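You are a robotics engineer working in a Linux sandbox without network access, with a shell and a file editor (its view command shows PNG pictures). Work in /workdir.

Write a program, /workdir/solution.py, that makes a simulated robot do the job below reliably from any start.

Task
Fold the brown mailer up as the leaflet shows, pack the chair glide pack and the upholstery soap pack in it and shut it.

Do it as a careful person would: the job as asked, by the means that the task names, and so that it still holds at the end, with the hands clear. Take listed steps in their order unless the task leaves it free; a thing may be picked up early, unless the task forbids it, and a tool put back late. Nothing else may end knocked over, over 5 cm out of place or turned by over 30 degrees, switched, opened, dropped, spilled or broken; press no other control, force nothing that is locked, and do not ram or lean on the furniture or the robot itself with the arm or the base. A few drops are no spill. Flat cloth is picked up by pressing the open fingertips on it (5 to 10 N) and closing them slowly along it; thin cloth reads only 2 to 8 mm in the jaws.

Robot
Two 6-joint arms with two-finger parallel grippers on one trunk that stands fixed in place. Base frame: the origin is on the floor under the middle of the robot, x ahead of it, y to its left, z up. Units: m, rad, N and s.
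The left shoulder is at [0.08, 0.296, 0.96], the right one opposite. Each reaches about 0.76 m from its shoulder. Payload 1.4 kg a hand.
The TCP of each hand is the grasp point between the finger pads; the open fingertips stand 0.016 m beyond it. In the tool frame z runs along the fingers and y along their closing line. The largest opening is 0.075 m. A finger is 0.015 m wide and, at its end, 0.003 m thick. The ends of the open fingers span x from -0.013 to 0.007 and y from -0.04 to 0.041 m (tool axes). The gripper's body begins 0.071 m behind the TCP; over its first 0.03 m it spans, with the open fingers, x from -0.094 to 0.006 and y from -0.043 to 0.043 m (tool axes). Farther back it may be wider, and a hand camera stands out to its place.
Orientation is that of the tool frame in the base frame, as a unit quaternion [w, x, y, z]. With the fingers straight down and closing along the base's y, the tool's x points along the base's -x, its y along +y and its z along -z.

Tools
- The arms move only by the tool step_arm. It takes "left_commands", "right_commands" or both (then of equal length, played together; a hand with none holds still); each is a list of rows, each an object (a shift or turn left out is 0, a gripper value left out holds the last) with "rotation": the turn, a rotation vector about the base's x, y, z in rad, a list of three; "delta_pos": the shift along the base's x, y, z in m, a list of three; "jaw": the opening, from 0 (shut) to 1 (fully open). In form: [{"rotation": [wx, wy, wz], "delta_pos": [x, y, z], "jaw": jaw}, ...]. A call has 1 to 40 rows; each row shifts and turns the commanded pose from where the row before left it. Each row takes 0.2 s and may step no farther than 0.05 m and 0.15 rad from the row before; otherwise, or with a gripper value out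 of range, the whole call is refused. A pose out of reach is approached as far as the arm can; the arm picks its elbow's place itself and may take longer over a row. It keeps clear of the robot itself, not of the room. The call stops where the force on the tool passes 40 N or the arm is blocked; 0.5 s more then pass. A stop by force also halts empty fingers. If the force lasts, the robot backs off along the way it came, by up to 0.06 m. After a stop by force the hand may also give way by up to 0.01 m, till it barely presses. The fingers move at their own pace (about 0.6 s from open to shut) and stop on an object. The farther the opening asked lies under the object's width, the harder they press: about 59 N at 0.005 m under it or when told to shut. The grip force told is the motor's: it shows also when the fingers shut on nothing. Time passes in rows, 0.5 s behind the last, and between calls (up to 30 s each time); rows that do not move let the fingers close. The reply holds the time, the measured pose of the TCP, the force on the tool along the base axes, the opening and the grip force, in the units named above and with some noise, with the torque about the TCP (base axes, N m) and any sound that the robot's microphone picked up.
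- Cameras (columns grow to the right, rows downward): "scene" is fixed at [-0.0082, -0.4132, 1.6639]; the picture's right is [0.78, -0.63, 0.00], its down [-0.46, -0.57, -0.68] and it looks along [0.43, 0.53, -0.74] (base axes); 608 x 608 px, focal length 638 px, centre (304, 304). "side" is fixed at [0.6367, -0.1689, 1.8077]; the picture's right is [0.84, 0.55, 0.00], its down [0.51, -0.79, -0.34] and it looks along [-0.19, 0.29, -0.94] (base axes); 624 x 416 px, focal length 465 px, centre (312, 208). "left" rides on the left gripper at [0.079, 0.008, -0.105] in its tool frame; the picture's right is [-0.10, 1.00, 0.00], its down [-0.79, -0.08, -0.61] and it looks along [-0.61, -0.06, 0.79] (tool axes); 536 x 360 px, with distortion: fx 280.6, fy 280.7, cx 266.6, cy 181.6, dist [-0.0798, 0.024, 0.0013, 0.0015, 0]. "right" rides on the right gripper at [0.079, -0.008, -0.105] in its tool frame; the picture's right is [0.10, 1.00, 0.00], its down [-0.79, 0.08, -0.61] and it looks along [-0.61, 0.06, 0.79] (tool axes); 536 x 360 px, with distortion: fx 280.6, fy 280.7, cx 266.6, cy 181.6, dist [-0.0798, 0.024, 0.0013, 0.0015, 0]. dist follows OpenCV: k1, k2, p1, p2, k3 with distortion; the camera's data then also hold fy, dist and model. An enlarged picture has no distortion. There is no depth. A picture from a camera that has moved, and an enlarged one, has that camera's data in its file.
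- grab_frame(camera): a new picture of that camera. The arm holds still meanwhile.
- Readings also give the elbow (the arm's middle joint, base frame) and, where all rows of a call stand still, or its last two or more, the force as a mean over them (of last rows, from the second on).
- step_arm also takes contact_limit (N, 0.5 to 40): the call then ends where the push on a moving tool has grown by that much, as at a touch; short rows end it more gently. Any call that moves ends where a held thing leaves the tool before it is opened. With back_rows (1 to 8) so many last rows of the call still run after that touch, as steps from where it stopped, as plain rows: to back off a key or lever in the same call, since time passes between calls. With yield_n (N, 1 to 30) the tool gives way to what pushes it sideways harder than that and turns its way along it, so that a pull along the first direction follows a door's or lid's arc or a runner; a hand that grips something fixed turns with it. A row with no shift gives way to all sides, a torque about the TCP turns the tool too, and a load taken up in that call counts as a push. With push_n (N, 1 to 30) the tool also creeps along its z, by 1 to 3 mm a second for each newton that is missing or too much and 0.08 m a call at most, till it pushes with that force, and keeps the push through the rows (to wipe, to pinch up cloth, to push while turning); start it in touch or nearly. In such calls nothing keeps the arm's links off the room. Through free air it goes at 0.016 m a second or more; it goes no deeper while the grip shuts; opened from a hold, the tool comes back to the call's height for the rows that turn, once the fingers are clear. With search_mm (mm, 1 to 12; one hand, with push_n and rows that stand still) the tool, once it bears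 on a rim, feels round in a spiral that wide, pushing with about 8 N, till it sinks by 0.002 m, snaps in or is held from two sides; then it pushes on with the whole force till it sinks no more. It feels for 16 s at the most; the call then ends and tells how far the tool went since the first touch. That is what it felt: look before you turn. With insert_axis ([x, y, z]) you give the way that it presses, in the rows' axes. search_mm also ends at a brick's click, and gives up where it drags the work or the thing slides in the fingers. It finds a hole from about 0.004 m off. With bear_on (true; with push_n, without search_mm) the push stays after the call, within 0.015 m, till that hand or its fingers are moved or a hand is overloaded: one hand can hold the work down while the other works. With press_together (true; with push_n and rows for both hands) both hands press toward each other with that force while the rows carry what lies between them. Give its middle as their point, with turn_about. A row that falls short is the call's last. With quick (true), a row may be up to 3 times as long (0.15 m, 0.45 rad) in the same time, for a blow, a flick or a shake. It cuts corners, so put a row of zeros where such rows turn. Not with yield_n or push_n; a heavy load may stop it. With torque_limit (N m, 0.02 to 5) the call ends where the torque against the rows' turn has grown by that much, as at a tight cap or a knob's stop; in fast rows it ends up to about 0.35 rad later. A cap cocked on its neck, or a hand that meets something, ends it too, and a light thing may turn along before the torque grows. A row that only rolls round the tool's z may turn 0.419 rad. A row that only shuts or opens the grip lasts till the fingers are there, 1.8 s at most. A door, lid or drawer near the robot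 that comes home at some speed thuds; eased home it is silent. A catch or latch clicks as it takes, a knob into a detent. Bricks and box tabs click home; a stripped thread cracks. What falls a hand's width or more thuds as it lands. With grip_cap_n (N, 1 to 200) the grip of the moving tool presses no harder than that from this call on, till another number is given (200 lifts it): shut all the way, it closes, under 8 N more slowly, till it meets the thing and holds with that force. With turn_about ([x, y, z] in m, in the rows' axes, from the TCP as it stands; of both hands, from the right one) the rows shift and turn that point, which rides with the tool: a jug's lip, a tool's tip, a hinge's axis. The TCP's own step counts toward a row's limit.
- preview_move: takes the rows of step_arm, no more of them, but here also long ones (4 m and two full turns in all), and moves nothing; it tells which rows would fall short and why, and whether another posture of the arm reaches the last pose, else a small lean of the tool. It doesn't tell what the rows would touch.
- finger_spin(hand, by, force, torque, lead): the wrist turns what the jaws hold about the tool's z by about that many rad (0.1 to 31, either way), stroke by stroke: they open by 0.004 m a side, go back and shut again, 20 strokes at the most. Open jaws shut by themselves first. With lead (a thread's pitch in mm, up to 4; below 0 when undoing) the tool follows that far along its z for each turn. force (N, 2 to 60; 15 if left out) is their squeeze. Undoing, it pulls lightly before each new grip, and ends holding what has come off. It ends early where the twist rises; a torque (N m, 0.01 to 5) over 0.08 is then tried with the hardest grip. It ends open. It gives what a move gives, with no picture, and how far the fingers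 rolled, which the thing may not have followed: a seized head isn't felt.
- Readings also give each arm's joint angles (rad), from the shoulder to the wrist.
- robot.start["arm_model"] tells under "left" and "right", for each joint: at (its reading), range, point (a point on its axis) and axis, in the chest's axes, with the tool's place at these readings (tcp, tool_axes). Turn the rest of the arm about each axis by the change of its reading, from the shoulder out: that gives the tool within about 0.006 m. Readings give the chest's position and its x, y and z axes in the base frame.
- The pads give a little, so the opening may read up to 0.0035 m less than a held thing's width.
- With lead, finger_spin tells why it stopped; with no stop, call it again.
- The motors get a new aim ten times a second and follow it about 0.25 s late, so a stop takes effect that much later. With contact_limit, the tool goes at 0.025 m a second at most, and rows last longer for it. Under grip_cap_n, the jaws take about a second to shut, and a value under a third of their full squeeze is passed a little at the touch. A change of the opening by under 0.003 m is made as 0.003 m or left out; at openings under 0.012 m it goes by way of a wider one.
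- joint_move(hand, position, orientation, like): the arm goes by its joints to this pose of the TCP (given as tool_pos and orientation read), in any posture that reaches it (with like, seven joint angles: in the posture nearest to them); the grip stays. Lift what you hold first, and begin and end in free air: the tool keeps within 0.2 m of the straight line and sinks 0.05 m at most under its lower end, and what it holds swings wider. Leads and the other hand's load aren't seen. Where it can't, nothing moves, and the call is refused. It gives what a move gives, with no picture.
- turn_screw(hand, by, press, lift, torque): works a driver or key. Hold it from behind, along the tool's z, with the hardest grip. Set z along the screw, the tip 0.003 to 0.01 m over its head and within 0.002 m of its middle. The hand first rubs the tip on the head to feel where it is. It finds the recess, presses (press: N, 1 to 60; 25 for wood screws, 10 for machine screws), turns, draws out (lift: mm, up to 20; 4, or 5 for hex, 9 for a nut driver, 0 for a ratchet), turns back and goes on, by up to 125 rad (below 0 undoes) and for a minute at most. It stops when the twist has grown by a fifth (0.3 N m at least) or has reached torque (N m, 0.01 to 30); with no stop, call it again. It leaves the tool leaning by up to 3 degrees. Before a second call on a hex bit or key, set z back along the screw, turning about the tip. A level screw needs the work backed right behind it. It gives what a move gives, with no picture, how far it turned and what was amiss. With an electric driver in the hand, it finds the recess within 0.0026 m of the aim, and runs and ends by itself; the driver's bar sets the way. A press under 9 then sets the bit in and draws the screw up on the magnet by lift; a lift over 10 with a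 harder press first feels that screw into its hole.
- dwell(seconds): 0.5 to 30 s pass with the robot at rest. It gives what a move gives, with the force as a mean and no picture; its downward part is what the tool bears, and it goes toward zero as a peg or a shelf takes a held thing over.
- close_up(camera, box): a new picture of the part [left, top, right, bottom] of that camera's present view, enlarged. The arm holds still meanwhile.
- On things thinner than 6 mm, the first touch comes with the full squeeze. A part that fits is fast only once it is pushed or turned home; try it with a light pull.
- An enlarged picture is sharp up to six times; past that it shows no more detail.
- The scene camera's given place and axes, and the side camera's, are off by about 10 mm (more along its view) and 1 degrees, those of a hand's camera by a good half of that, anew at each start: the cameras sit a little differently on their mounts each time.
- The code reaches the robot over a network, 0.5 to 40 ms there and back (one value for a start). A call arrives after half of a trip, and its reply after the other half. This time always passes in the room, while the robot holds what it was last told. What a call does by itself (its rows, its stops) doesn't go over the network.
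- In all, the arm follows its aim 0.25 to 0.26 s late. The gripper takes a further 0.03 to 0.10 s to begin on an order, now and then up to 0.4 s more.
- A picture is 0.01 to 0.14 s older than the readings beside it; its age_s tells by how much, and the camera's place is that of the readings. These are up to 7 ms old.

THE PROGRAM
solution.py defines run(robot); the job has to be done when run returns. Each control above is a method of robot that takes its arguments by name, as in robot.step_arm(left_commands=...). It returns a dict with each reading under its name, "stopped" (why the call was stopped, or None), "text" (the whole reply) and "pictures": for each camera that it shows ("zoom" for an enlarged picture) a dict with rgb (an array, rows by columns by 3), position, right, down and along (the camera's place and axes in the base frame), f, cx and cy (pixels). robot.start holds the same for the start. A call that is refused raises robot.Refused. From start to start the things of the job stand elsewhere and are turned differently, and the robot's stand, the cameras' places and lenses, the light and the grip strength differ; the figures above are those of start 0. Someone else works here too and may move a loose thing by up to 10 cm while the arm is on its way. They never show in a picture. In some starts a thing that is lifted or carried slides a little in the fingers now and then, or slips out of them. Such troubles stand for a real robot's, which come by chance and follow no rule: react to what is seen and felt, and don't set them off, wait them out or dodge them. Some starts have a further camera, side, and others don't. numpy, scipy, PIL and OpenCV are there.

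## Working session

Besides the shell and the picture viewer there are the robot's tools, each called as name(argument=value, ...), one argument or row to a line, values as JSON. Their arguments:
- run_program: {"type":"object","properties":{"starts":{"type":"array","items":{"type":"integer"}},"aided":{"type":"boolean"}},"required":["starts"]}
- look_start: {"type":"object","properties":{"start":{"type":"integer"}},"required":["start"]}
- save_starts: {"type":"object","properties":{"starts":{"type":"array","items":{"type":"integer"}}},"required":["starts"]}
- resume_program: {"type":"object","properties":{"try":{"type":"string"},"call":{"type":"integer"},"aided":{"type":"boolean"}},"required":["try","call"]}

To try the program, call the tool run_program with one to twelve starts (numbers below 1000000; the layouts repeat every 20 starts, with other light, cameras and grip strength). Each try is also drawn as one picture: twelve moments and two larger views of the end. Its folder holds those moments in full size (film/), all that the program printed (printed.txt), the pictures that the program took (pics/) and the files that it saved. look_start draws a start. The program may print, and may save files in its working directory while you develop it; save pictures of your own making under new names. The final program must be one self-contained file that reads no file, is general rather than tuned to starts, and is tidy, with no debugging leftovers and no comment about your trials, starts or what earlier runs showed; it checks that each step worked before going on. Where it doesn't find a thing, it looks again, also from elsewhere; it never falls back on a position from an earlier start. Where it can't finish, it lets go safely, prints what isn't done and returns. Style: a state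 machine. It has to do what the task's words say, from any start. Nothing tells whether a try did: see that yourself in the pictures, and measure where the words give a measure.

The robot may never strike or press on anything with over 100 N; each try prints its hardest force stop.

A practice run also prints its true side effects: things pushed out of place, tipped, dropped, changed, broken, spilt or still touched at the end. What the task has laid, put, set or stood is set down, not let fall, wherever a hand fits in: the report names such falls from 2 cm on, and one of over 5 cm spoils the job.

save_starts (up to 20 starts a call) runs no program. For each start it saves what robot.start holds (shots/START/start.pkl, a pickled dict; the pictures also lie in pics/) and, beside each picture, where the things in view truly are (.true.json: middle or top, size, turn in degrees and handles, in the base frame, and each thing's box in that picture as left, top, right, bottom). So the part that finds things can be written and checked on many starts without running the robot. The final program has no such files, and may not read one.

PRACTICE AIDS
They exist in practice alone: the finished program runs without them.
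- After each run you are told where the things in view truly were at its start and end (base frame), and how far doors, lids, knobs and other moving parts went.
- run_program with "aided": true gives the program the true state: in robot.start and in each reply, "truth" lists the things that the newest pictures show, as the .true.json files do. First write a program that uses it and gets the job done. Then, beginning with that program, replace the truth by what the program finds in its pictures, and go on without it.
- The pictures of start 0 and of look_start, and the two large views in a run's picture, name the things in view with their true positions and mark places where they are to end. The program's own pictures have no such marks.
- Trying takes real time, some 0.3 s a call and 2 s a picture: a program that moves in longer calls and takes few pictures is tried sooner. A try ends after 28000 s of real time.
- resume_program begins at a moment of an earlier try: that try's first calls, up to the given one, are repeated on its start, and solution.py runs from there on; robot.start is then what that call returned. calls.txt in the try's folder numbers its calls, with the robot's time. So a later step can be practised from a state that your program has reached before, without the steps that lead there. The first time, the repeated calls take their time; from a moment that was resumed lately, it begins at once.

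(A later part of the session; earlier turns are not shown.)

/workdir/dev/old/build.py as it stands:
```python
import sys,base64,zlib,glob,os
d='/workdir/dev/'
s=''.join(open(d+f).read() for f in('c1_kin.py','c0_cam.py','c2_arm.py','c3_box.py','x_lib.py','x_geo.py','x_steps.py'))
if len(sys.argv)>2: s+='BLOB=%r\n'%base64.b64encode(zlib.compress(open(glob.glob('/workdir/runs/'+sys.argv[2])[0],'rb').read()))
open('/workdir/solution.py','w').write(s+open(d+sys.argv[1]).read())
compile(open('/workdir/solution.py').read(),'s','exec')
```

```bash
cd /workdir/dev; wc -l *.py; cat build.py; cat c7_job.py
```

```text
    18 an.py
    52 base.py
    11 build.py
    95 c0_cam.py
   151 c1_kin.py
   270 c2_arm.py
   103 c3_box.py
   267 c4_see.py
    67 c5_pack.py
   216 c6_hands.py
   669 c7_job.py
    96 d_dev.py
    88 dry.py
     8 e.py
     4 ed.py
    19 fitcol.py
    26 lay.py
    25 lib.py
    11 lk.py
    16 mont.py
     7 opt.py
    11 plot.py
    12 rect.py
    17 stats.py
    37 t.py
    13 t2.py
    37 t3.py
    13 t4.py
     9 t_ear.py
    26 ta.py
    14 x1.py
  2408 total
import sys,base64,zlib,glob,os
"build.py final | build.py [state=glob] [CHEAT=1] [STOP=n] [LOUD=a,b] [RECOVER=1]"
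d='/workdir/dev/'
s=''.join(open(d+f).read() for f in('c1_kin.py','c0_cam.py','c2_arm.py','c3_box.py','c4_see.py','c5_pack.py','c6_hands.py','c7_job.py'))
if sys.argv[1:]==['final']: s=open(d+'c_head.py').read()+s+open(d+'c8_run.py').read()
else:
    o=dict(a.split('=') for a in sys.argv[1:]);s+=open(d+'d_dev.py').read()
    blob=base64.b64encode(zlib.compress(open(glob.glob('/workdir/runs/'+o['state'])[0],'rb').read())) if 'state' in o else None
    s+=f"DRY=False;CHEAT={o.get('CHEAT',0)};STOP={o.get('STOP',99)};RECOVER={o.get('RECOVER',0)};LOUD={[w for w in o.get('LOUD','').split(',') if w]}\nBLOB={blob!r}\n"
if 'X' in locals().get('o',{}): s+=open(d+o['X']).read()
open('/workdir/solution.py','w').write(s);compile(s,'s','exec')
# ------------------------------------------------------------------ the job

FRONT_END, BACK_END = -1, 1
END = {FRONT_END: "front", BACK_END: "back"}

# The outline of the shut fingers, in millimetres from their tip.
SHUT_FINGERS = np.vstack([np.linspace(a, b, 12) * (1, s, 1) for s in (1, -1) for a, b in (
    ((7, 2, 0), (9, 8, -29)), ((-6, 2, 0), (-34, 8, -29)), ((9, 8, -29), (10, 22, -70)),
    ((-34, 8, -29), (-83, 22, -70)))])


def touching(box, name, u, v, tool, gap=0.0):
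    """Where the shut fingertips are when the fingers just touch a panel's outer face, and the way into it."""
    axes = box.frame(name)[0]
    points = SHUT_FINGERS @ (axes.T @ tool).T + (u, v, 0)
    outline = PANELS[name][3].astype(np.float32)
    over = [cv2.pointPolygonTest(outline, (point[0], point[1]), False) >= 0 for point in points]
    return box.on(name, u, v, -points[over, 2].max() - gap), axes[:, 2]


def outer_pad(box, s, u, z, roll, pitch, opening):
    """The pose in which the end of the outer finger's pad is at (u, z), across a side wall."""
    return box.at(s * (u - opening / 2 * cos(roll)), 0, z + opening / 2 * sin(roll)), box.hand(s * roll, pitch)


def tipped(box, tilt, lift):
    """The mailer with its floor tilted, standing on its front wall's edge, which rises by the angle lift."""
    axes = box.axes @ rot_x(rad(tilt))
    crease = box.at(0, -119 + 62.5 * cos(lift), 62.5 * sin(lift))
    return Mailer(crease + 0.0565 * axes[:, 1], axes, box.angles)


def carried(pose, before, after):
    """Where a hand must be that held the mailer in this pose before it was moved."""
    change = after.axes @ before.axes.T
    return after.centre + change @ (pose[0] - before.centre), change @ pose[1]


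class Job(Hands):
    """The steps of the job, each with its own motions."""

    def __init__(self, robot):
        super().__init__(robot)
        self.found = self.calibrated = False
        self.locked = set()
        self.packs = [Pack("chair glide pack", (0.085, 0.05, 0.019), "red"),
                      Pack("upholstery soap pack", (0.075, 0.045, 0.018), "purple")]

    def check(self, *moved):
        """Look at the mailer; the creases that the locked side walls hold need no measuring."""
        self.look(moved, [name for name in CREASES for s in self.locked
                          if name in END.values() or name.startswith(NAME[s]) and "wing" not in name])

    def expect(self, angles):
        self.box = self.box.bent(angles)

    def site(self, x, beside, turned=0.0):
        """The mailer at that distance from the robot, that far left of the mat's middle and turned to the right."""
        return Mailer(vec(x, self.mat[1] + beside, self.box.centre[2]), rot_z(-rad(90 + turned)), self.box.angles)

    def far_left(self):
        """From 0 to 1: how hard it is for the right hand to reach the mat."""
        return np.interp(self.mat[1], (0.2, 0.3), (0, 1))

    def site_for(self, s):
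        """Where the mailer stands while this hand works on its side."""
        if s == LEFT:
            return self.site(WORK_X, -0.08, -4 * self.far_left())
        return self.site(WORK_X, np.clip(0.2 - self.mat[1], -0.07, -0.005))

    def flat_site(self):
        """Where the flat blank has most room; with its right flap raised it can lie farther right."""
        return self.site(min(WORK_X, self.mat[0] - 0.085), -0.07 if self.box.flap(RIGHT) > 30 else -0.015)

    def lies_at(self, site, slack=1.0):
        return (np.linalg.norm(site.centre - self.box.centre) < 0.016 * np.sqrt(slack)
                and abs(wrap(site.yaw - self.box.yaw)) < 0.08 * slack)

    def slide(self, s, site):
        """Slide the mailer to a site by the wall that this hand holds, and hold it down there."""
        path, start = self.path(s).line(force=np.zeros(3), rows=2), self.box
        grasp = path.tip, path.tool
        for f in parts(1 + int(np.linalg.norm(site.centre - start.centre) / 0.008 + abs(wrap(site.yaw - start.yaw)) / 0.05)):
            path.line(*carried(grasp, start, start.toward(site, f)), rows=1)
        self.box = Mailer(site.centre, site.axes, start.angles)
        self.go(path.wait(2).line(force=-10 * EZ, rows=2).wait(2))

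    def free_hands(self):
        if self.holding:
            for s in list(self.holding):
                self.let_go(s)
            self.check()

    # Finding the blank and laying it ready

    def find(self):
        self.box = None
        for swivel in (0, 0.5, -0.5):
            poses = {s: self.standby(s) for s in self.arms}
            self.fly(*(self.path(s).grip(0).travel(tip, rot_z(s * swivel) @ tool) for s, (tip, tool) in poses.items()))
            for camera in ("left", "right", "scene"):
                view = self.view(camera)
                blank = blank_in_view(find_blank(view, TABLE_GUESS), view)
                if blank is not None:
                    self.box = Mailer(vec(*blank.centre[:2], TABLE_GUESS), rot_z(blank.yaw))
                    self.sight_blank(3)
                    self.found = True
                    return
        raise Unfinished("the mailer was not found")

    def centred(self):
        return self.lies_at(self.flat_site())

    def centre(self):
        """Slide the blank to its site under the fingertips: of both hands, or of the left one past a raised flap."""
        start, goal = self.box, self.flat_site()
        spots = {s: [(s * 122, 0), (s * 114, 86), (s * 104, 185)] for s in self.arms}
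        if start.flap(RIGHT) > 30:
            spots = {LEFT: [(0, 52)]}

        def pose(s, choice, box, height=3):
            spot, lean = choice
            return box.at(*spot, height), leaning_home(self.arms[s], start.toward(goal, 0.5).at(*spot, 0), lean)

        chosen = {s: easiest(self.arms[s], [(spot, lean) for lean in (12, 24, 36) for spot in spots[s]],
                             lambda choice: [pose(s, choice, box, height) for box in (start, goal) for height in (3, 70)])
                  for s in spots}
        self.fly(*(self.path(s).grip(0).travel(*pose(s, chosen[s], start, 70)) for s in chosen))
        paths = {s: self.path(s).line(*pose(s, chosen[s], start), rows=5).line(force=-6 * EZ, rows=3) for s in chosen}
        ends = {s: pose(s, chosen[s], goal)[0] for s in chosen}
        for s, path in paths.items():
            path.line(force=-6 * EZ + 3 * (ends[s] - path.tip) / max(np.linalg.norm(ends[s] - path.tip), 0.005), rows=2)
            for f in parts(14):
                path.line(*pose(s, chosen[s], start.toward(goal, f)), rows=1)
        self.box = goal
        self.go(*(path.wait(2) for path in paths.values()))
        lags = {s: (ends[s] - self.arms[s].tip()[0]) * (1, 1, 0) for s in chosen}
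        self.go(*(self.path(s).line(ends[s] + lags[s], rows=3).wait(2).line(ends[s], force=-6 * EZ, rows=1)
                  .line(force=np.zeros(3), rows=2).line(ends[s] + 0.07 * EZ, rows=4) for s in chosen))
        self.look(fixed=CREASES)

    def calibrate_fully(self):
        self.fly(*(self.path(s).travel(*self.standby(s)) for s in self.arms))
        self.sight_blank(8)
        self.calibrated = True
        self.rest(LEFT, RIGHT)

    # Folding

    def raise_flap(self, s):
        """Lift the edge of an inner wall off the mat and crease it, so that it can be taken hold of."""
        box = self.box
        self.press(-s, -s * 30, 10)

        def pad(u, z):
            return outer_pad(box, s, u, z, 7, pitch, 45)

        def push(inward, down=0.0):
            return box.way(-s * inward, 0, -down)

        def arc(angle, below=0.0):
            return pad(160 + 63 * cos(angle), 63 * sin(angle) - below)

        pitch = easiest(self.arms[s], (0, 10, 20, 30), lambda pitch: [
            outer_pad(box, s, u, z, 7, pitch, 45) for u, z in ((229, 0), (135, 40), (200, 100))])
        self.fly(self.path(s).grip(45).swing(*pad(229, 70)))
        path = self.path(s).line(*pad(229, 8)).wait(1)
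        for top in (40, 55) if box.flap(s) < 12 else ():
            path.line(*pad(228, 0), force=push(0, 2.5), rows=4).line(*pad(223, 0), force=push(4.5, 2), rows=5).wait(2)
            for angle in sweep(0, top, 5):
                path.line(*arc(angle), force=push(4.5 * cos(angle / 2), 4.5 * sin(angle / 2)), rows=1)
            self.go(path.wait(5))
            path = self.path(s).line(*arc(top / 2), force=push(1), rows=3).line(*pad(230, 22), force=push(0), rows=3)
            path.line(*pad(229, 8), rows=2)
        path.line(*pad(228, 1))
        for angle in np.linspace(20, 100, 15):
            path.line(*arc(angle, 20), force=push(2 * (angle < 60)), rows=1)
        self.go(path.line(*pad(136, 36), force=push(1.5)).wait(8))
        self.go(self.backed_out(self.path(s).line(*pad(165, 42), force=push(0)).line(*pad(207, 36)), 0.1))
        self.expect({NAME[s] + " top": 55 - box.angles[NAME[s] + " inner"]})
        self.let_go(-s)
        self.check(NAME[s] + " top")

    def fold_front_and_back(self):
        """Carry the blank tilted by its left flap, crease the front wall, and swing the back wall over."""
        start = self.box
        site = self.site(WORK_X, -0.075, 9 * self.far_left())
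        flap = start.flap(LEFT) + 2

        def on_flap(box, pitch, off=0.0):
            tool = box.hand(flap - 88, pitch)
            return box.at(-157 - 36 * cos(flap), 15, 1.5 + 36 * sin(flap)) - off * tool[:, 2], tool

        pitch = easiest(self.arms[LEFT], (-8, -2, 4, 10, 16), lambda pitch: [
            on_flap(box, pitch, off) for box in (start, site) for off in (0, 0.07)])
        self.pinch(LEFT, *on_flap(start, pitch), 38, 0.07, "flap")
        grasp = self.arms[LEFT].tip(planned=True)

        def tilt(path, box, angle, lift):
            return path.line(*carried(grasp, start, tipped(box, angle, lift)), rows=1)

        def behind_lid(floor, angle, back, v):
            """The pose of the right hand's shut fingers behind the lid."""
            steep = angle + back
            rise, swing = np.interp(steep, (100, 150), (28, 42)), np.interp(steep, (55, 155), (15, 20))
            roll = np.interp(steep, (55, 155), (20, 70))
            tool = site.axes @ tool_axes(vec(-cos(rise) * cos(swing), cos(rise) * sin(swing), -sin(rise)),
                                         vec(0, -cos(roll), -sin(roll)))
            return floor.bent({"back": back}).on("lid", 52, v, np.interp(steep, (55, 120, 155), (-14, -7, -3))), tool

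        def swing_back(first, last):
            path = self.path(RIGHT)
            for back in sweep(first, last, 14):
                path.line(*behind_lid(site, 0, back, np.interp(back, (90, 140), (205, 165))), rows=1)
            return path

        left = self.path(LEFT)
        for f in parts(12):
            tilt(left, start.toward(site, f), 30 * f, 30 * f)
        self.box = site
        self.go(left.wait(1))

        pin, tool = site.at(35, -85, 3), site.hand(20, 9, 85)
        self.go(self.come_to(RIGHT, pin - 0.025 * tool[:, 2], tool, 0, 0.055))
        left = self.path(LEFT)
        for f in parts(6):
            tilt(left, site, 30 + 10 * f, 30 - 30 * f)
        self.go(left, self.path(RIGHT).line(pin, rows=6).line(force=-8 * EZ, rows=3).wait(1))
        left = self.path(LEFT)
        for angle in sweep(40, 55, 8):
            tilt(left, site, angle, 0)
        self.go(left.wait(2))
        self.robot.dwell(seconds=15)
        left = self.path(LEFT)
        for f in parts(5):
            tilt(left, site, 55 - f, 28 * f)
        self.go(left, self.backed_out(self.path(RIGHT).wait(2).line(force=np.zeros(3), rows=2), 0.11).wait(1))

        self.go(self.come_to(RIGHT, *behind_lid(tipped(site, 54, 28), 54, -9, 250), 0, 0.1))
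        left, right = self.path(LEFT), self.path(RIGHT)
        for f in parts(16):
            angle, lift = 54 * (1 - f), 28 * max(0, 1 - 2 * f)
            tilt(left, site, angle, lift)
            right.line(*behind_lid(tipped(site, angle, lift), angle, 99 * f - 9, 250 - 45 * f), rows=1)
        self.go(left.wait(2), right.wait(2))
        self.go(swing_back(90, 157).wait(2))
        self.robot.dwell(seconds=25)
        right = swing_back(157, 80)
        self.go(right.line(right.tip - 0.09 * right.tool[:, 2]))
        self.expect({"front": 29, "back": 81})
        self.rest(RIGHT)
        self.let_go(LEFT)
        self.check("front", "back")

    def hold_front(self, s):
        """Stand the front wall upright with this hand, slide the mailer to where the other works, and hold it."""
        if self.holding.get(s) == "front wall":
            return
        self.free_hands()

        def pose(box, angle, off=0.0):
            box = box.bent({"front": angle})
            return (box.on("front", s * 50, -84.5, THICK / 2 - off),
                    box.frame("front")[0] @ rot_x(HALF_PI) @ box.axes.T @ box.hand(s * 29, 0, s * 90))

        box, resting = self.box, self.box.angles["front"]
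        angle = max(resting, min(resting + 30, 62))
        self.pinch(s, *pose(box, angle, 28 * np.tan(rad(angle - resting))), 41, 0.055, "front wall")
        path = self.path(s).line(*pose(box, angle), rows=3).line(force=-6 * EZ * (angle < 80), rows=2)
        for step in sweep(angle, 91, 6):
            path.line(*pose(box, step))
        self.go(path)
        self.expect({"front": 90})
        self.slide(s, self.site_for(-s))
        self.check()

    def push_over(self, s, name, pose, first, last, force):
        """Push a panel round with the shut fingers, hold it there till its crease has set, and let it come back."""
        def at(angle, gap=0.0):
            angles, u, v, tool = pose(angle)
            tip, inward = touching(self.box.bent(angles), name, u, v, tool, gap)
            return tip, tool, inward
< truncated lines 327-428 >
....grip(opening).line(*pad(95.5, 50, roll, opening))
        path.wait(3)
        for z, opening, roll, down in ((50, 50, 7, 3), (42, 49, 6, 5), (34, 48, 5, 6), (26, 46, 4, 7),
                                       (17, 44, 3, 8), (8, 42, 2, 8)):
            path.grip(opening).line(*pad(95.5, z - opening * sin(roll), roll, opening),
                                    force=box.way(-s * 1.5, 0, -down), rows=2)
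        self.go(path.wait(3), may_lose=True)
        self.heard = ""
        self.go(self.path(s).line(force=-2 * EZ, rows=2).grip(27).line(*pad(95.5, 8, 1, 27), rows=3).wait(1),
                may_lose=True)
        self.go(self.path(s).grip(0).line(*pad(95.5, 8, 1, 10), force=np.zeros(3), rows=2).wait(6), may_lose=True)
        squeezed = self.arms[s].width
        self.go(self.path(s).wait(8), grip_cap_n=5, may_lose=True)
        self.go(self.path(s).wait(20), grip_cap_n=1, may_lose=True)
        self.go(self.path(s).grip(26, 5))
        self.go(self.backed_out(self.path(s), 0.12), grip_cap_n=FULL_GRIP)
        side = NAME[s]
        self.expect({side + " outer": 89.6, side + " top": 84, side + " inner": 95.5, side + " front ear": 90,
                     side + " back ear": 90, "front": 90, "back": 89.5})
        if "click" in self.heard and squeezed < 0.012:
            self.locked.add(s)
            self.check()
        else:
            self.check(side + " outer", side + " inner", side + " top", "back")

    # Packing

    def make_room(self):
        """Stand the folded mailer where the right hand reaches into it, and let go of it."""
        far = self.far_left()
        goal = self.site(WORK_X - 0.02 * far, -0.08 - 0.03 * far, -28 * far)
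        if not self.lies_at(goal):
            if LEFT in self.holding:
                self.slide(LEFT, goal)
            else:
                self.hold_side(RIGHT, goal)
        self.free_hands()

    def find_pack(self, pack):
        """Look for a pack on the table beside the mat, from one place after the other."""
        height, arm = self.box.centre[2], self.arms[RIGHT]

        def outside(point):
            return np.any(np.abs(self.box.local(point)[:2]) > (95, 60)) and point[1] < self.mat[1] + 0.245

        for x, beside, heading in ((-0.06, -0.36, 0), (-0.06, -0.46, 0.2), (-0.08, -0.3, -0.6), (-0.12, -0.3, 0.6)):
            tip = vec(np.clip(self.mat[0] + x, 0.33, 0.47), self.mat[1] + beside, height + 0.19)
            tool = easiest(arm, [rot_z(heading) @ rot_y(-rad(lean)) @ DOWN for lean in (10, 20, 30)],
                           lambda tool: [(tip, tool)])
            self.fly(self.path(RIGHT).grip(75).travel(tip, tool).wait(1))
            if pack.locate([self.view("right")], height, outside):
                return
        self.rest(RIGHT)
        if not pack.locate([self.view(camera) for camera in ("left", "scene")], height, outside):
            raise Unfinished(f"the {pack.name} was not found")

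    def grasp_for(self, pack):
        """The pose in which the hand best takes a pack by its long sides, and how far it leans along the pack."""
        best = np.inf, None
        for lean in (32, 27, 36, 22, 39, 42, 45):
            for across in (0, 5, -5, 10, -10, 15, -15):
                for half_turn in (0, np.pi):
                    tool = pack.axes @ rot_z(half_turn) @ rot_x(rad(across)) @ rot_y(-rad(lean)) @ DOWN
                    tip = pack.centre + EZ * (0.033 * sin(abs(across)) - 0.0025) + 0.005 * tool[:, 2] * (1, 1, 0)
                    room = min(room_at(self.arms[RIGHT], tip + height * EZ, tool) for height in (0, 0.05))
                    camera = self.box.local(tip + tool @ vec(0.09, 0, -0.13))
                    cost = abs(lean - 32) + 2 * max(0, lean - 35) + 1.5 * abs(across) + 330 * max(0, 0.036 - room)
                    cost += 100 * (abs(camera[0]) < 175 and abs(camera[1]) < 100)
                    if room > 0.008 and cost < best[0]:
                        best = cost, (tip, tool, lean)
        if best[1] is None:
            raise Unfinished(f"the {pack.name} is out of reach")
        return best[1]

    def pick(self, pack):
        """Take a pack up; give the lean of the hand that holds it."""
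        arm, height = self.arms[RIGHT], self.box.centre[2]
        self.find_pack(pack)
        for _ in range(3):
            tip, tool, lean = self.grasp_for(pack)
            self.fly(self.path(RIGHT).grip(75).travel(tip + 0.055 * EZ, tool))
            expected = pack.centre
            if not pack.locate([self.view("right")], height, lambda point: np.linalg.norm(point - expected) < 0.15):
                raise Unfinished(f"the {pack.name} is no longer where it was seen")
            if np.linalg.norm(pack.centre - expected) < 0.02:
                break
        tip, tool, lean = self.grasp_for(pack)
        if np.linalg.norm(turn_of(tool @ arm.tip(planned=True)[1].T)) > 0.3:
            self.fly(self.path(RIGHT).travel(tip + 0.055 * EZ, tool))
        self.go(self.path(RIGHT).line(tip + 0.025 * EZ, tool).line(tip, speed=0.04).wait(2))
        self.go(self.path(RIGHT).grip(0, 7), grip_cap_n=30)
        self.holding[RIGHT] = "pack"
        if abs(arm.width + 0.001 - pack.size[1]) > 0.005:
            raise Unfinished(f"the {pack.name} was missed")
        self.go(self.path(RIGHT).line(tip + 0.055 * EZ))
        return lean

    def stow(self, pack, u, roll):
        """Set a pack down on the mailer's floor."""
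        self.make_room()
        lean, box = self.pick(pack), self.box
        pitch = np.clip(lean, 29, 36 - roll / 4)
        tool, z = box.hand(roll, pitch), 6 + 40 * sin(abs(lean - pitch)) + 25 * sin(roll)
        self.go(self.path(RIGHT).travel(box.at(225, -8, z + 85), tool).line(box.at(u, 0, z + 80), speed=0.1).wait(2))
        path = self.path(RIGHT).line(box.at(u, 4, z + 15)).line(box.at(u, 4, z + 1), speed=0.03)
        self.go(path.line(force=-1.5 * EZ, rows=2).wait(1).line(force=np.zeros(3), rows=1).line(path.tip + 0.001 * EZ))
        self.go(self.path(RIGHT).grip(1000 * pack.size[1] + 9, 5))
        del self.holding[RIGHT]
        self.fly(self.path(RIGHT).line(box.at(u, -6, 100), speed=0.08).grip(75, 2))
        seen = pack.guesses([self.view("right")], box.centre[2])
        pack.packed = any(np.all(np.abs(box.local(point)[:2]) < (72, 48)) for point in seen)
        self.fly(self.path(RIGHT).line(box.at(195, -20, 135), speed=0.12))
        self.check()

    # Shutting

    def hold_side(self, s, site=None):
        """Take a side wall between the fingers, slide the mailer to its site and hold it down."""
        if self.holding.get(s) == "side wall":
            return
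        self.free_hands()
        self.pinch(s, self.box.at(s * 89.8, -17, 43), self.box.hand(s * 2, 40), 38, 0.052, "side wall", 0.006, 0.013)
        self.slide(s, site or (self.site_for(LEFT) if s == RIGHT else self.site(WORK_X, -0.08)))
        self.check()

    def fold_tuck(self):
        self.hold_side(LEFT)
        start = self.box

        def pose(tuck, lid):
            box = start.bent({"tuck": tuck, "lid": lid})
            return (box.on("tuck", 48, 259.5),
                    box.frame("tuck")[0] @ tool_axes(-vec(sin(65), cos(65), 0), vec(cos(65), -sin(65), 0)))

        tuck, lid = start.angles["tuck"], start.angles["lid"]
        self.pinch(RIGHT, *pose(tuck, lid), 52, 0.07, "tuck flap")
        path = self.path(RIGHT)
        for f in parts(12):
            path.line(*pose(tuck + f * (105 - tuck), lid + f * (-25 - lid)))
        self.go(path.wait(2))
        self.robot.dwell(seconds=15)
        path = self.path(RIGHT)
        for f in parts(6):
            path.line(*pose(105 - 45 * f, 25 * f - 25))
        self.go(path.wait(1).grip(38, 4).line(path.tip - 0.07 * path.tool[:, 2]), may_lose=True)
        del self.holding[RIGHT]
        self.expect({"tuck": 58, "lid": 0})
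        self.check("tuck")

    def fold_wing(self, s):
        self.hold_side(-s)
        name, box = NAME[s] + " wing", self.box

        def pose(angle):
            tool = box.hand(s * np.interp(angle, (0, 160), (46, 55)), np.interp(angle, (0, 90, 160), (10, 35, 50)))
            return {name: angle}, s * 121, 182, tool

        first = box.angles[name] - 4
        self.push_over(s, name, pose, first, 162, lambda angle: 2.3 * min(1, (angle - first) / 20))
        self.expect({name: 88})
        self.check(name)

    def shut(self):
        """Straddle lid and tuck flap with one hand, bring the flap in behind the front wall, and press the lid home."""
        self.free_hands()
        box, arm = self.box, self.arms[LEFT]
        top, tool = box.at(90.5, 0, 66), box.hand(45, 15)
        path = self.come_to(RIGHT, top + 0.015 * EZ, tool, 0, 0.05)
        self.go(path.line(top, rows=4).line(force=-14 * EZ, rows=3).wait(1))
        self.holding[RIGHT] = "wall's top"

        def tool_at(pitch):
            return box.axes @ rot_x(rad(pitch)) @ box.axes.T @ box.hand(-22, 0, -90)

        def straddle(lid, tuck, down, pitch, slack):
            bent, across = box.bent({"lid": lid, "tuck": tuck}), box.way(0, cos(pitch), sin(pitch))
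            front, normal = bent.on("tuck", 0, 229.5 + down, 0), bent.frame("lid")[0][:, 2]
            opening = np.clip(1000 * (bent.on("lid", 0, 0, 0) - front) @ normal / (across @ normal) + slack, 10, 72)
            return front + across * opening / 2000, tool_at(pitch), opening

        def on_lid(lid, along, opening, pitch):
            rear = box.bent({"lid": lid}).on("lid", 0, 119.4 + along, 0)
            return rear - box.way(0, cos(pitch), sin(pitch)) * opening / 2000, tool_at(pitch), opening

        def follow(offset, tip, tool, opening, back, down):
            """Go on to a pose; give the offset that makes up for how far the hand was pushed off it."""
            self.go(self.path(LEFT).grip(opening).line(tip + offset, tool, force=box.way(0, back, -down), rows=3)
                    .wait(1), may_lose=True)
            return np.clip(offset + 0.6 * (tip - arm.tip()[0]), -0.025, 0.025)

        # Each stage: lid, tuck flap, the front finger's place on it, pitch, slack in the jaws, push back and down.
        stages = np.array([(box.angles["lid"], box.angles["tuck"], 40, 6, 20, 0, 0), (15, 76, 40, 6, 20, 0, 1.5),
                           (30, 90, 40, 5, 13, 0.5, 2.5), (42, 104, 40, 4, 1, 1, 4.5), (51, 114, 40, 4, -1, 0, 5),
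                           (59, 117, 40, 9, -1, -1.2, 5), (69, 112, 36, 17, -1, -2.5, 3.5)])
        tip, tool, opening = straddle(*stages[0, :5])
        above = tip + 0.023 * EZ
        self.fly(self.path(LEFT).grip(opening).swing(above + box.way(-0.1, 0, 0), tool).line(above))
        offset = np.zeros(3)
        for before, after in zip(stages, stages[1:]):
            for stage in before + np.outer(parts(3), after - before):
                offset = follow(offset, *straddle(*stage[:5]), *stage[5:])
        offset *= 0.5
        for stage in ((71, 52, 62, 14), (73, 56, 68, 10), (76, 60, 72, 6), (81, 64, 72, 5), (86, 64, 72, 5),
                      (90, 64, 72, 5)):
            offset = follow(offset, *on_lid(*stage), -2 * (stage[0] < 80), 4)
        self.go(self.path(LEFT).line(force=-5 * EZ, rows=2).wait(3))
        self.robot.dwell(seconds=20)
        path = self.path(LEFT).line(force=np.zeros(3), rows=2)
        self.go(path.line(path.tip + 0.09 * EZ), may_lose=True)
        self.expect({"lid": 90, "tuck": 89, "left wing": 89, "right wing": 89})
        self.let_go(RIGHT)
        self.check("lid")

    # Getting clear

    def withdraw(self):
        """Let go of everything and take both hands up."""
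        for s, arm in self.arms.items():
            path = self.path(s).line(force=np.zeros(3), rows=2)
            if self.holding.pop(s, None) == "pack":
                path.line(vec(*path.tip[:2], self.box.centre[2] + 0.008))
            self.go(path.wait(1), may_lose=True)
            self.go(self.backed_out(self.path(s).grip(1000 * arm.width + 20, 4), 0.12), may_lose=True)


class State:
    """A state of the job: what is done in it, when it is over, and the state to go back to if it fails."""

    def __init__(self, name, act, is_over, back_to=None, tries=3):
        self.name, self.act, self.is_over = name, act, is_over
        self.back_to, self.tries = back_to or name, tries


def make_states(job):
    def bent(name, least):
        return lambda: job.box.angles[name] >= least

    def flap_bent(s, least):
        return lambda: job.box.flap(s) >= least

    states = [State("find the mailer", job.find, lambda: job.found),
              State("lay it ready", job.centre, job.centred, tries=4),
              State("calibrate", job.calibrate_fully, lambda: job.calibrated and job.centred(), "lay it ready")]
    states += [State("raise the right flap", partial(job.raise_flap, RIGHT), flap_bent(RIGHT, 42), tries=4),
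               State("make room on the left", job.centre, job.centred, tries=4),
               State("raise the left flap", partial(job.raise_flap, LEFT), flap_bent(LEFT, 42), tries=4)]
    states += [State("fold the front and back walls", job.fold_front_and_back, bent("back", 55))]
    for s in (LEFT, RIGHT):
        side = NAME[s]
        states += [State(f"fold the {side} {END[end]} ear", partial(job.fold_ear, s, end),
                         bent(f"{side} {END[end]} ear", 78)) for end in (BACK_END, FRONT_END)]
        states += [State(f"fold the {side} flap", partial(job.fold_flap, s), flap_bent(s, 88)),
                   State(f"stand the back wall up for the {side} wall", partial(job.straighten_back, s),
                         bent("back", 79)),
                   State(f"lock the {side} wall", partial(job.roll_side, s), lambda s=s: s in job.locked,
                         f"fold the {side} back ear")]
    states += [State(f"pack the {pack.name}", partial(job.stow, pack, u, roll), lambda pack=pack: pack.packed, tries=5)
               for pack, u, roll in zip(job.packs, (-37, 27), (12, 0))]
    return states + [State("fold the left wing", partial(job.fold_wing, LEFT), bent("left wing", 83)),
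                     State("fold the tuck flap", job.fold_tuck, bent("tuck", 45)),
                     State("fold the right wing", partial(job.fold_wing, RIGHT), bent("right wing", 83)),
                     State("shut the lid", job.shut, bent("lid", 84), "fold the left wing")]


def work(job, states, index=0):
    """Go through the states; give the number of the one that could not be done, or None."""
    names = [state.name for state in states]
    while index < len(states):
        state = states[index]
        if state.is_over():
            index += 1
            continue
        if not state.tries:
            return index
        state.tries -= 1
        job.enter(state, index)
        try:
            state.act()
        except (Unfinished, job.robot.Refused) as trouble:
            print(f"{state.name}: {trouble}")
            job.recover()
        if not state.is_over():
            index = names.index(state.back_to)
    return None
```

```bash
cd /workdir/dev; sed -n 245,420p c7_job.py
```

```text
        self.go(left.wait(2), right.wait(2))
        self.go(swing_back(90, 157).wait(2))
        self.robot.dwell(seconds=25)
        right = swing_back(157, 80)
        self.go(right.line(right.tip - 0.09 * right.tool[:, 2]))
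        self.expect({"front": 29, "back": 81})
        self.rest(RIGHT)
        self.let_go(LEFT)
        self.check("front", "back")

    def hold_front(self, s):
        """Stand the front wall upright with this hand, slide the mailer to where the other works, and hold it."""
        if self.holding.get(s) == "front wall":
            return
        self.free_hands()

        def pose(box, angle, off=0.0):
            box = box.bent({"front": angle})
            return (box.on("front", s * 50, -84.5, THICK / 2 - off),
                    box.frame("front")[0] @ rot_x(HALF_PI) @ box.axes.T @ box.hand(s * 29, 0, s * 90))

        box, resting = self.box, self.box.angles["front"]
        angle = max(resting, min(resting + 30, 62))
        self.pinch(s, *pose(box, angle, 28 * np.tan(rad(angle - resting))), 41, 0.055, "front wall")
        path = self.path(s).line(*pose(box, angle), rows=3).line(force=-6 * EZ * (angle < 80), rows=2)
        for step in sweep(angle, 91, 6):
            path.line(*pose(box, step))
        self.go(path)
        self.expect({"front": 90})
        self.slide(s, self.site_for(-s))
        self.check()

    def push_over(self, s, name, pose, first, last, force):
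        """Push a panel round with the shut fingers, hold it there till its crease has set, and let it come back."""
        def at(angle, gap=0.0):
            angles, u, v, tool = pose(angle)
            tip, inward = touching(self.box.bent(angles), name, u, v, tool, gap)
            return tip, tool, inward

        tip, tool, _ = at(first - 4, 8)
        path = self.come_to(s, tip, tool, 0, 0.04)
        for angle in sweep(first, last, int((last - first) / 7)):
            tip, tool, inward = at(angle)
            path.line(tip, tool, force=force(angle) * inward)
        self.go(path.wait(2))
        self.robot.dwell(seconds=15)
        path, free = self.path(s), 0.65 * (last - 12) - 5
        for angle in sweep(last, free + 3, 5):
            tip, tool, inward = at(angle)
            path.line(tip, tool, force=force(last) * inward * max(0, angle - free - 15) / 60)
        self.go(self.backed_out(path.line(at(free, 6)[0]), max(0.11, path.tip[2] - self.box.centre[2] + 0.03)))

    def brace_back(self, s):
        """Press the floor with this hand so that its body keeps the loose back wall from tipping forward."""
        if not self.lies_at(self.site_for(-s), 4):
            self.hold_front(s)
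        if self.holding.get(s) != "floor":
            self.free_hands()
            self.press(s, s * 30, 10, [(25, 20)])

    def fold_ear(self, s, end):
        if end == BACK_END and not self.locked:
            self.brace_back(-s)
        else:
            self.hold_front(-s)
        name, box = f"{NAME[s]} {END[end]} ear", self.box
        back = box.angles["back"]

        def front_pose(angle):
            tool = box.hand(s * 15, np.interp(angle, (0, 70, 150), (21, 18, 12)))
            return {name: angle}, s * np.interp(angle, (0, 60), (130.3, 126.3)), -90.5, tool

        def back_pose(angle):
            """The hand winds between the wing and the flap, and a loose back wall gives way to it."""
            roll, pitch, spin, loaded = (np.interp(angle, (-4, 10, 25, 45, 70, 160), values) for values in (
                (42, 40, 36, 32, 16, 18), (14, 11, 26, 32, 46, 45), (12, -8, -13, -14, -13, 0), (81, 81, 81, 81, 80, 60)))
            wall = back if self.locked else np.interp(angle - box.angles[name], (0, 10), (back, loaded))
            return ({name: angle, "back": wall}, s * np.interp(angle, (0, 60), (130.3, 126.3)), 90.5,
                    box.hand(s * roll, pitch, s * spin))

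        first = max(0, box.angles[name] - 5)
        self.push_over(s, name, back_pose if end == BACK_END else front_pose, first, 160,
                       lambda angle: 1.5 * min(1, (angle - first) / 20))
        self.expect({name: 90, "back": back if self.locked or end == FRONT_END else 65})
        if self.holding[-s] == "floor":
            self.let_go(-s)
        self.check(name, *[NAME[s] + " wing"] * (end == BACK_END))

    def fold_flap(self, s):
        self.hold_front(-s)
        top, inner, box = NAME[s] + " top", NAME[s] + " inner", self.box
        first, kink = box.flap(s), box.angles[inner]

        def pose(angle):
            return ({top: angle - kink, inner: kink}, s * 205, 0,
                    box.hand(s * np.interp(angle, (50, 100, 160), (30, 10, 8)), 25))

        self.push_over(s, inner, pose, first, 168, lambda angle: 3 * min(1, (angle - first) / 70))
        self.expect({top: 102 - kink})
        self.check(top)

    def straighten_back(self, s):
        """Nudge the lid forward till the back wall stands upright."""
        self.hold_front(-s)
        box, tool = self.box, self.box.hand(s * 55, 22, s * 70)

        def behind(angle, gap):
            return box.bent({"back": angle}).on("lid", s * 64, 238, -gap)

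        self.fly(self.path(s).swing(box.at(s * 160, 0, 200), tool))
        path = self.come_to(s, behind(box.angles["back"], 20), tool, 0, 0.05)
        for angle in np.linspace(box.angles["back"], 98, 6):
            path.line(behind(angle, 12))
        path.wait(5).line(behind(76, 16))
        self.go(path.line(path.tip - 0.06 * tool[:, 2]))
        self.expect({"back": 83})
        self.check("back")

    def roll_side(self, s):
        """Raise a side wall over its ears, roll the inner wall down inside, and squeeze till the tabs lock."""
        self.hold_front(-s)
        box, holder = self.box, self.arms[-s]

        def pad(u, z, roll, opening):
            return outer_pad(box, s, u, z, roll, 28, opening)

        under = self.come_to(s, *pad(152, 4, 45, 75), 75, 0.09)
        held, force = holder.tip(planned=True), holder.force
        tipping = self.path(-s).line(force=0.3 * force, rows=2)
        self.go(tipping.swivel(box.at(-s * 93, 0, 0), box.way(0, -s * rad(4), 0), 3).wait(2))
        self.go(under)
        path = self.path(s).wait(2)
        for angle in sweep(15, 90, 13):
            out, reach = np.interp(angle, (15, 45), (13, 2.5)), np.interp(angle, (15, 45, 90), (57, 50, 48))
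            path.line(*pad(93.3 + reach * cos(angle) + out * sin(angle), 1.5 + reach * sin(angle) - out * cos(angle),
                           45, 75), force=2 * box.way(-s * sin(angle), 0, cos(angle)))
        self.go(path.wait(2), self.path(-s).line(*held, force=force, rows=4), may_lose=True)
        path = self.path(s)
        for roll, opening in ((37, 70), (29, 64), (21, 58), (14, 54), (9, 50)):
            path.grip(opening).line(*pad(95.5, 50, roll, opening))
        path.wait(3)
        for z, opening, roll, down in ((50, 50, 7, 3), (42, 49, 6, 5), (34, 48, 5, 6), (26, 46, 4, 7),
                                       (17, 44, 3, 8), (8, 42, 2, 8)):
            path.grip(opening).line(*pad(95.5, z - opening * sin(roll), roll, opening),
                                    force=box.way(-s * 1.5, 0, -down), rows=2)
        self.go(path.wait(3), may_lose=True)
        self.heard = ""
        self.go(self.path(s).line(force=-2 * EZ, rows=2).grip(27).line(*pad(95.5, 8, 1, 27), rows=3).wait(1),
                may_lose=True)
        self.go(self.path(s).grip(0).line(*pad(95.5, 8, 1, 10), force=np.zeros(3), rows=2).wait(6), may_lose=True)
        squeezed = self.arms[s].width
        self.go(self.path(s).wait(8), grip_cap_n=5, may_lose=True)
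        self.go(self.path(s).wait(20), grip_cap_n=1, may_lose=True)
        self.go(self.path(s).grip(26, 5))
        self.go(self.backed_out(self.path(s), 0.12), grip_cap_n=FULL_GRIP)
        side = NAME[s]
        self.expect({side + " outer": 89.6, side + " top": 84, side + " inner": 95.5, side + " front ear": 90,
                     side + " back ear": 90, "front": 90, "back": 89.5})
        if "click" in self.heard and squeezed < 0.012:
            self.locked.add(s)
            self.check()
        else:
            self.check(side + " outer", side + " inner", side + " top", "back")

    # Packing

    def make_room(self):
        """Stand the folded mailer where the right hand reaches into it, and let go of it."""
        far = self.far_left()
        goal = self.site(WORK_X - 0.02 * far, -0.08 - 0.03 * far, -28 * far)
        if not self.lies_at(goal):
            if LEFT in self.holding:
                self.slide(LEFT, goal)
            else:
                self.hold_side(RIGHT, goal)
        self.free_hands()
```

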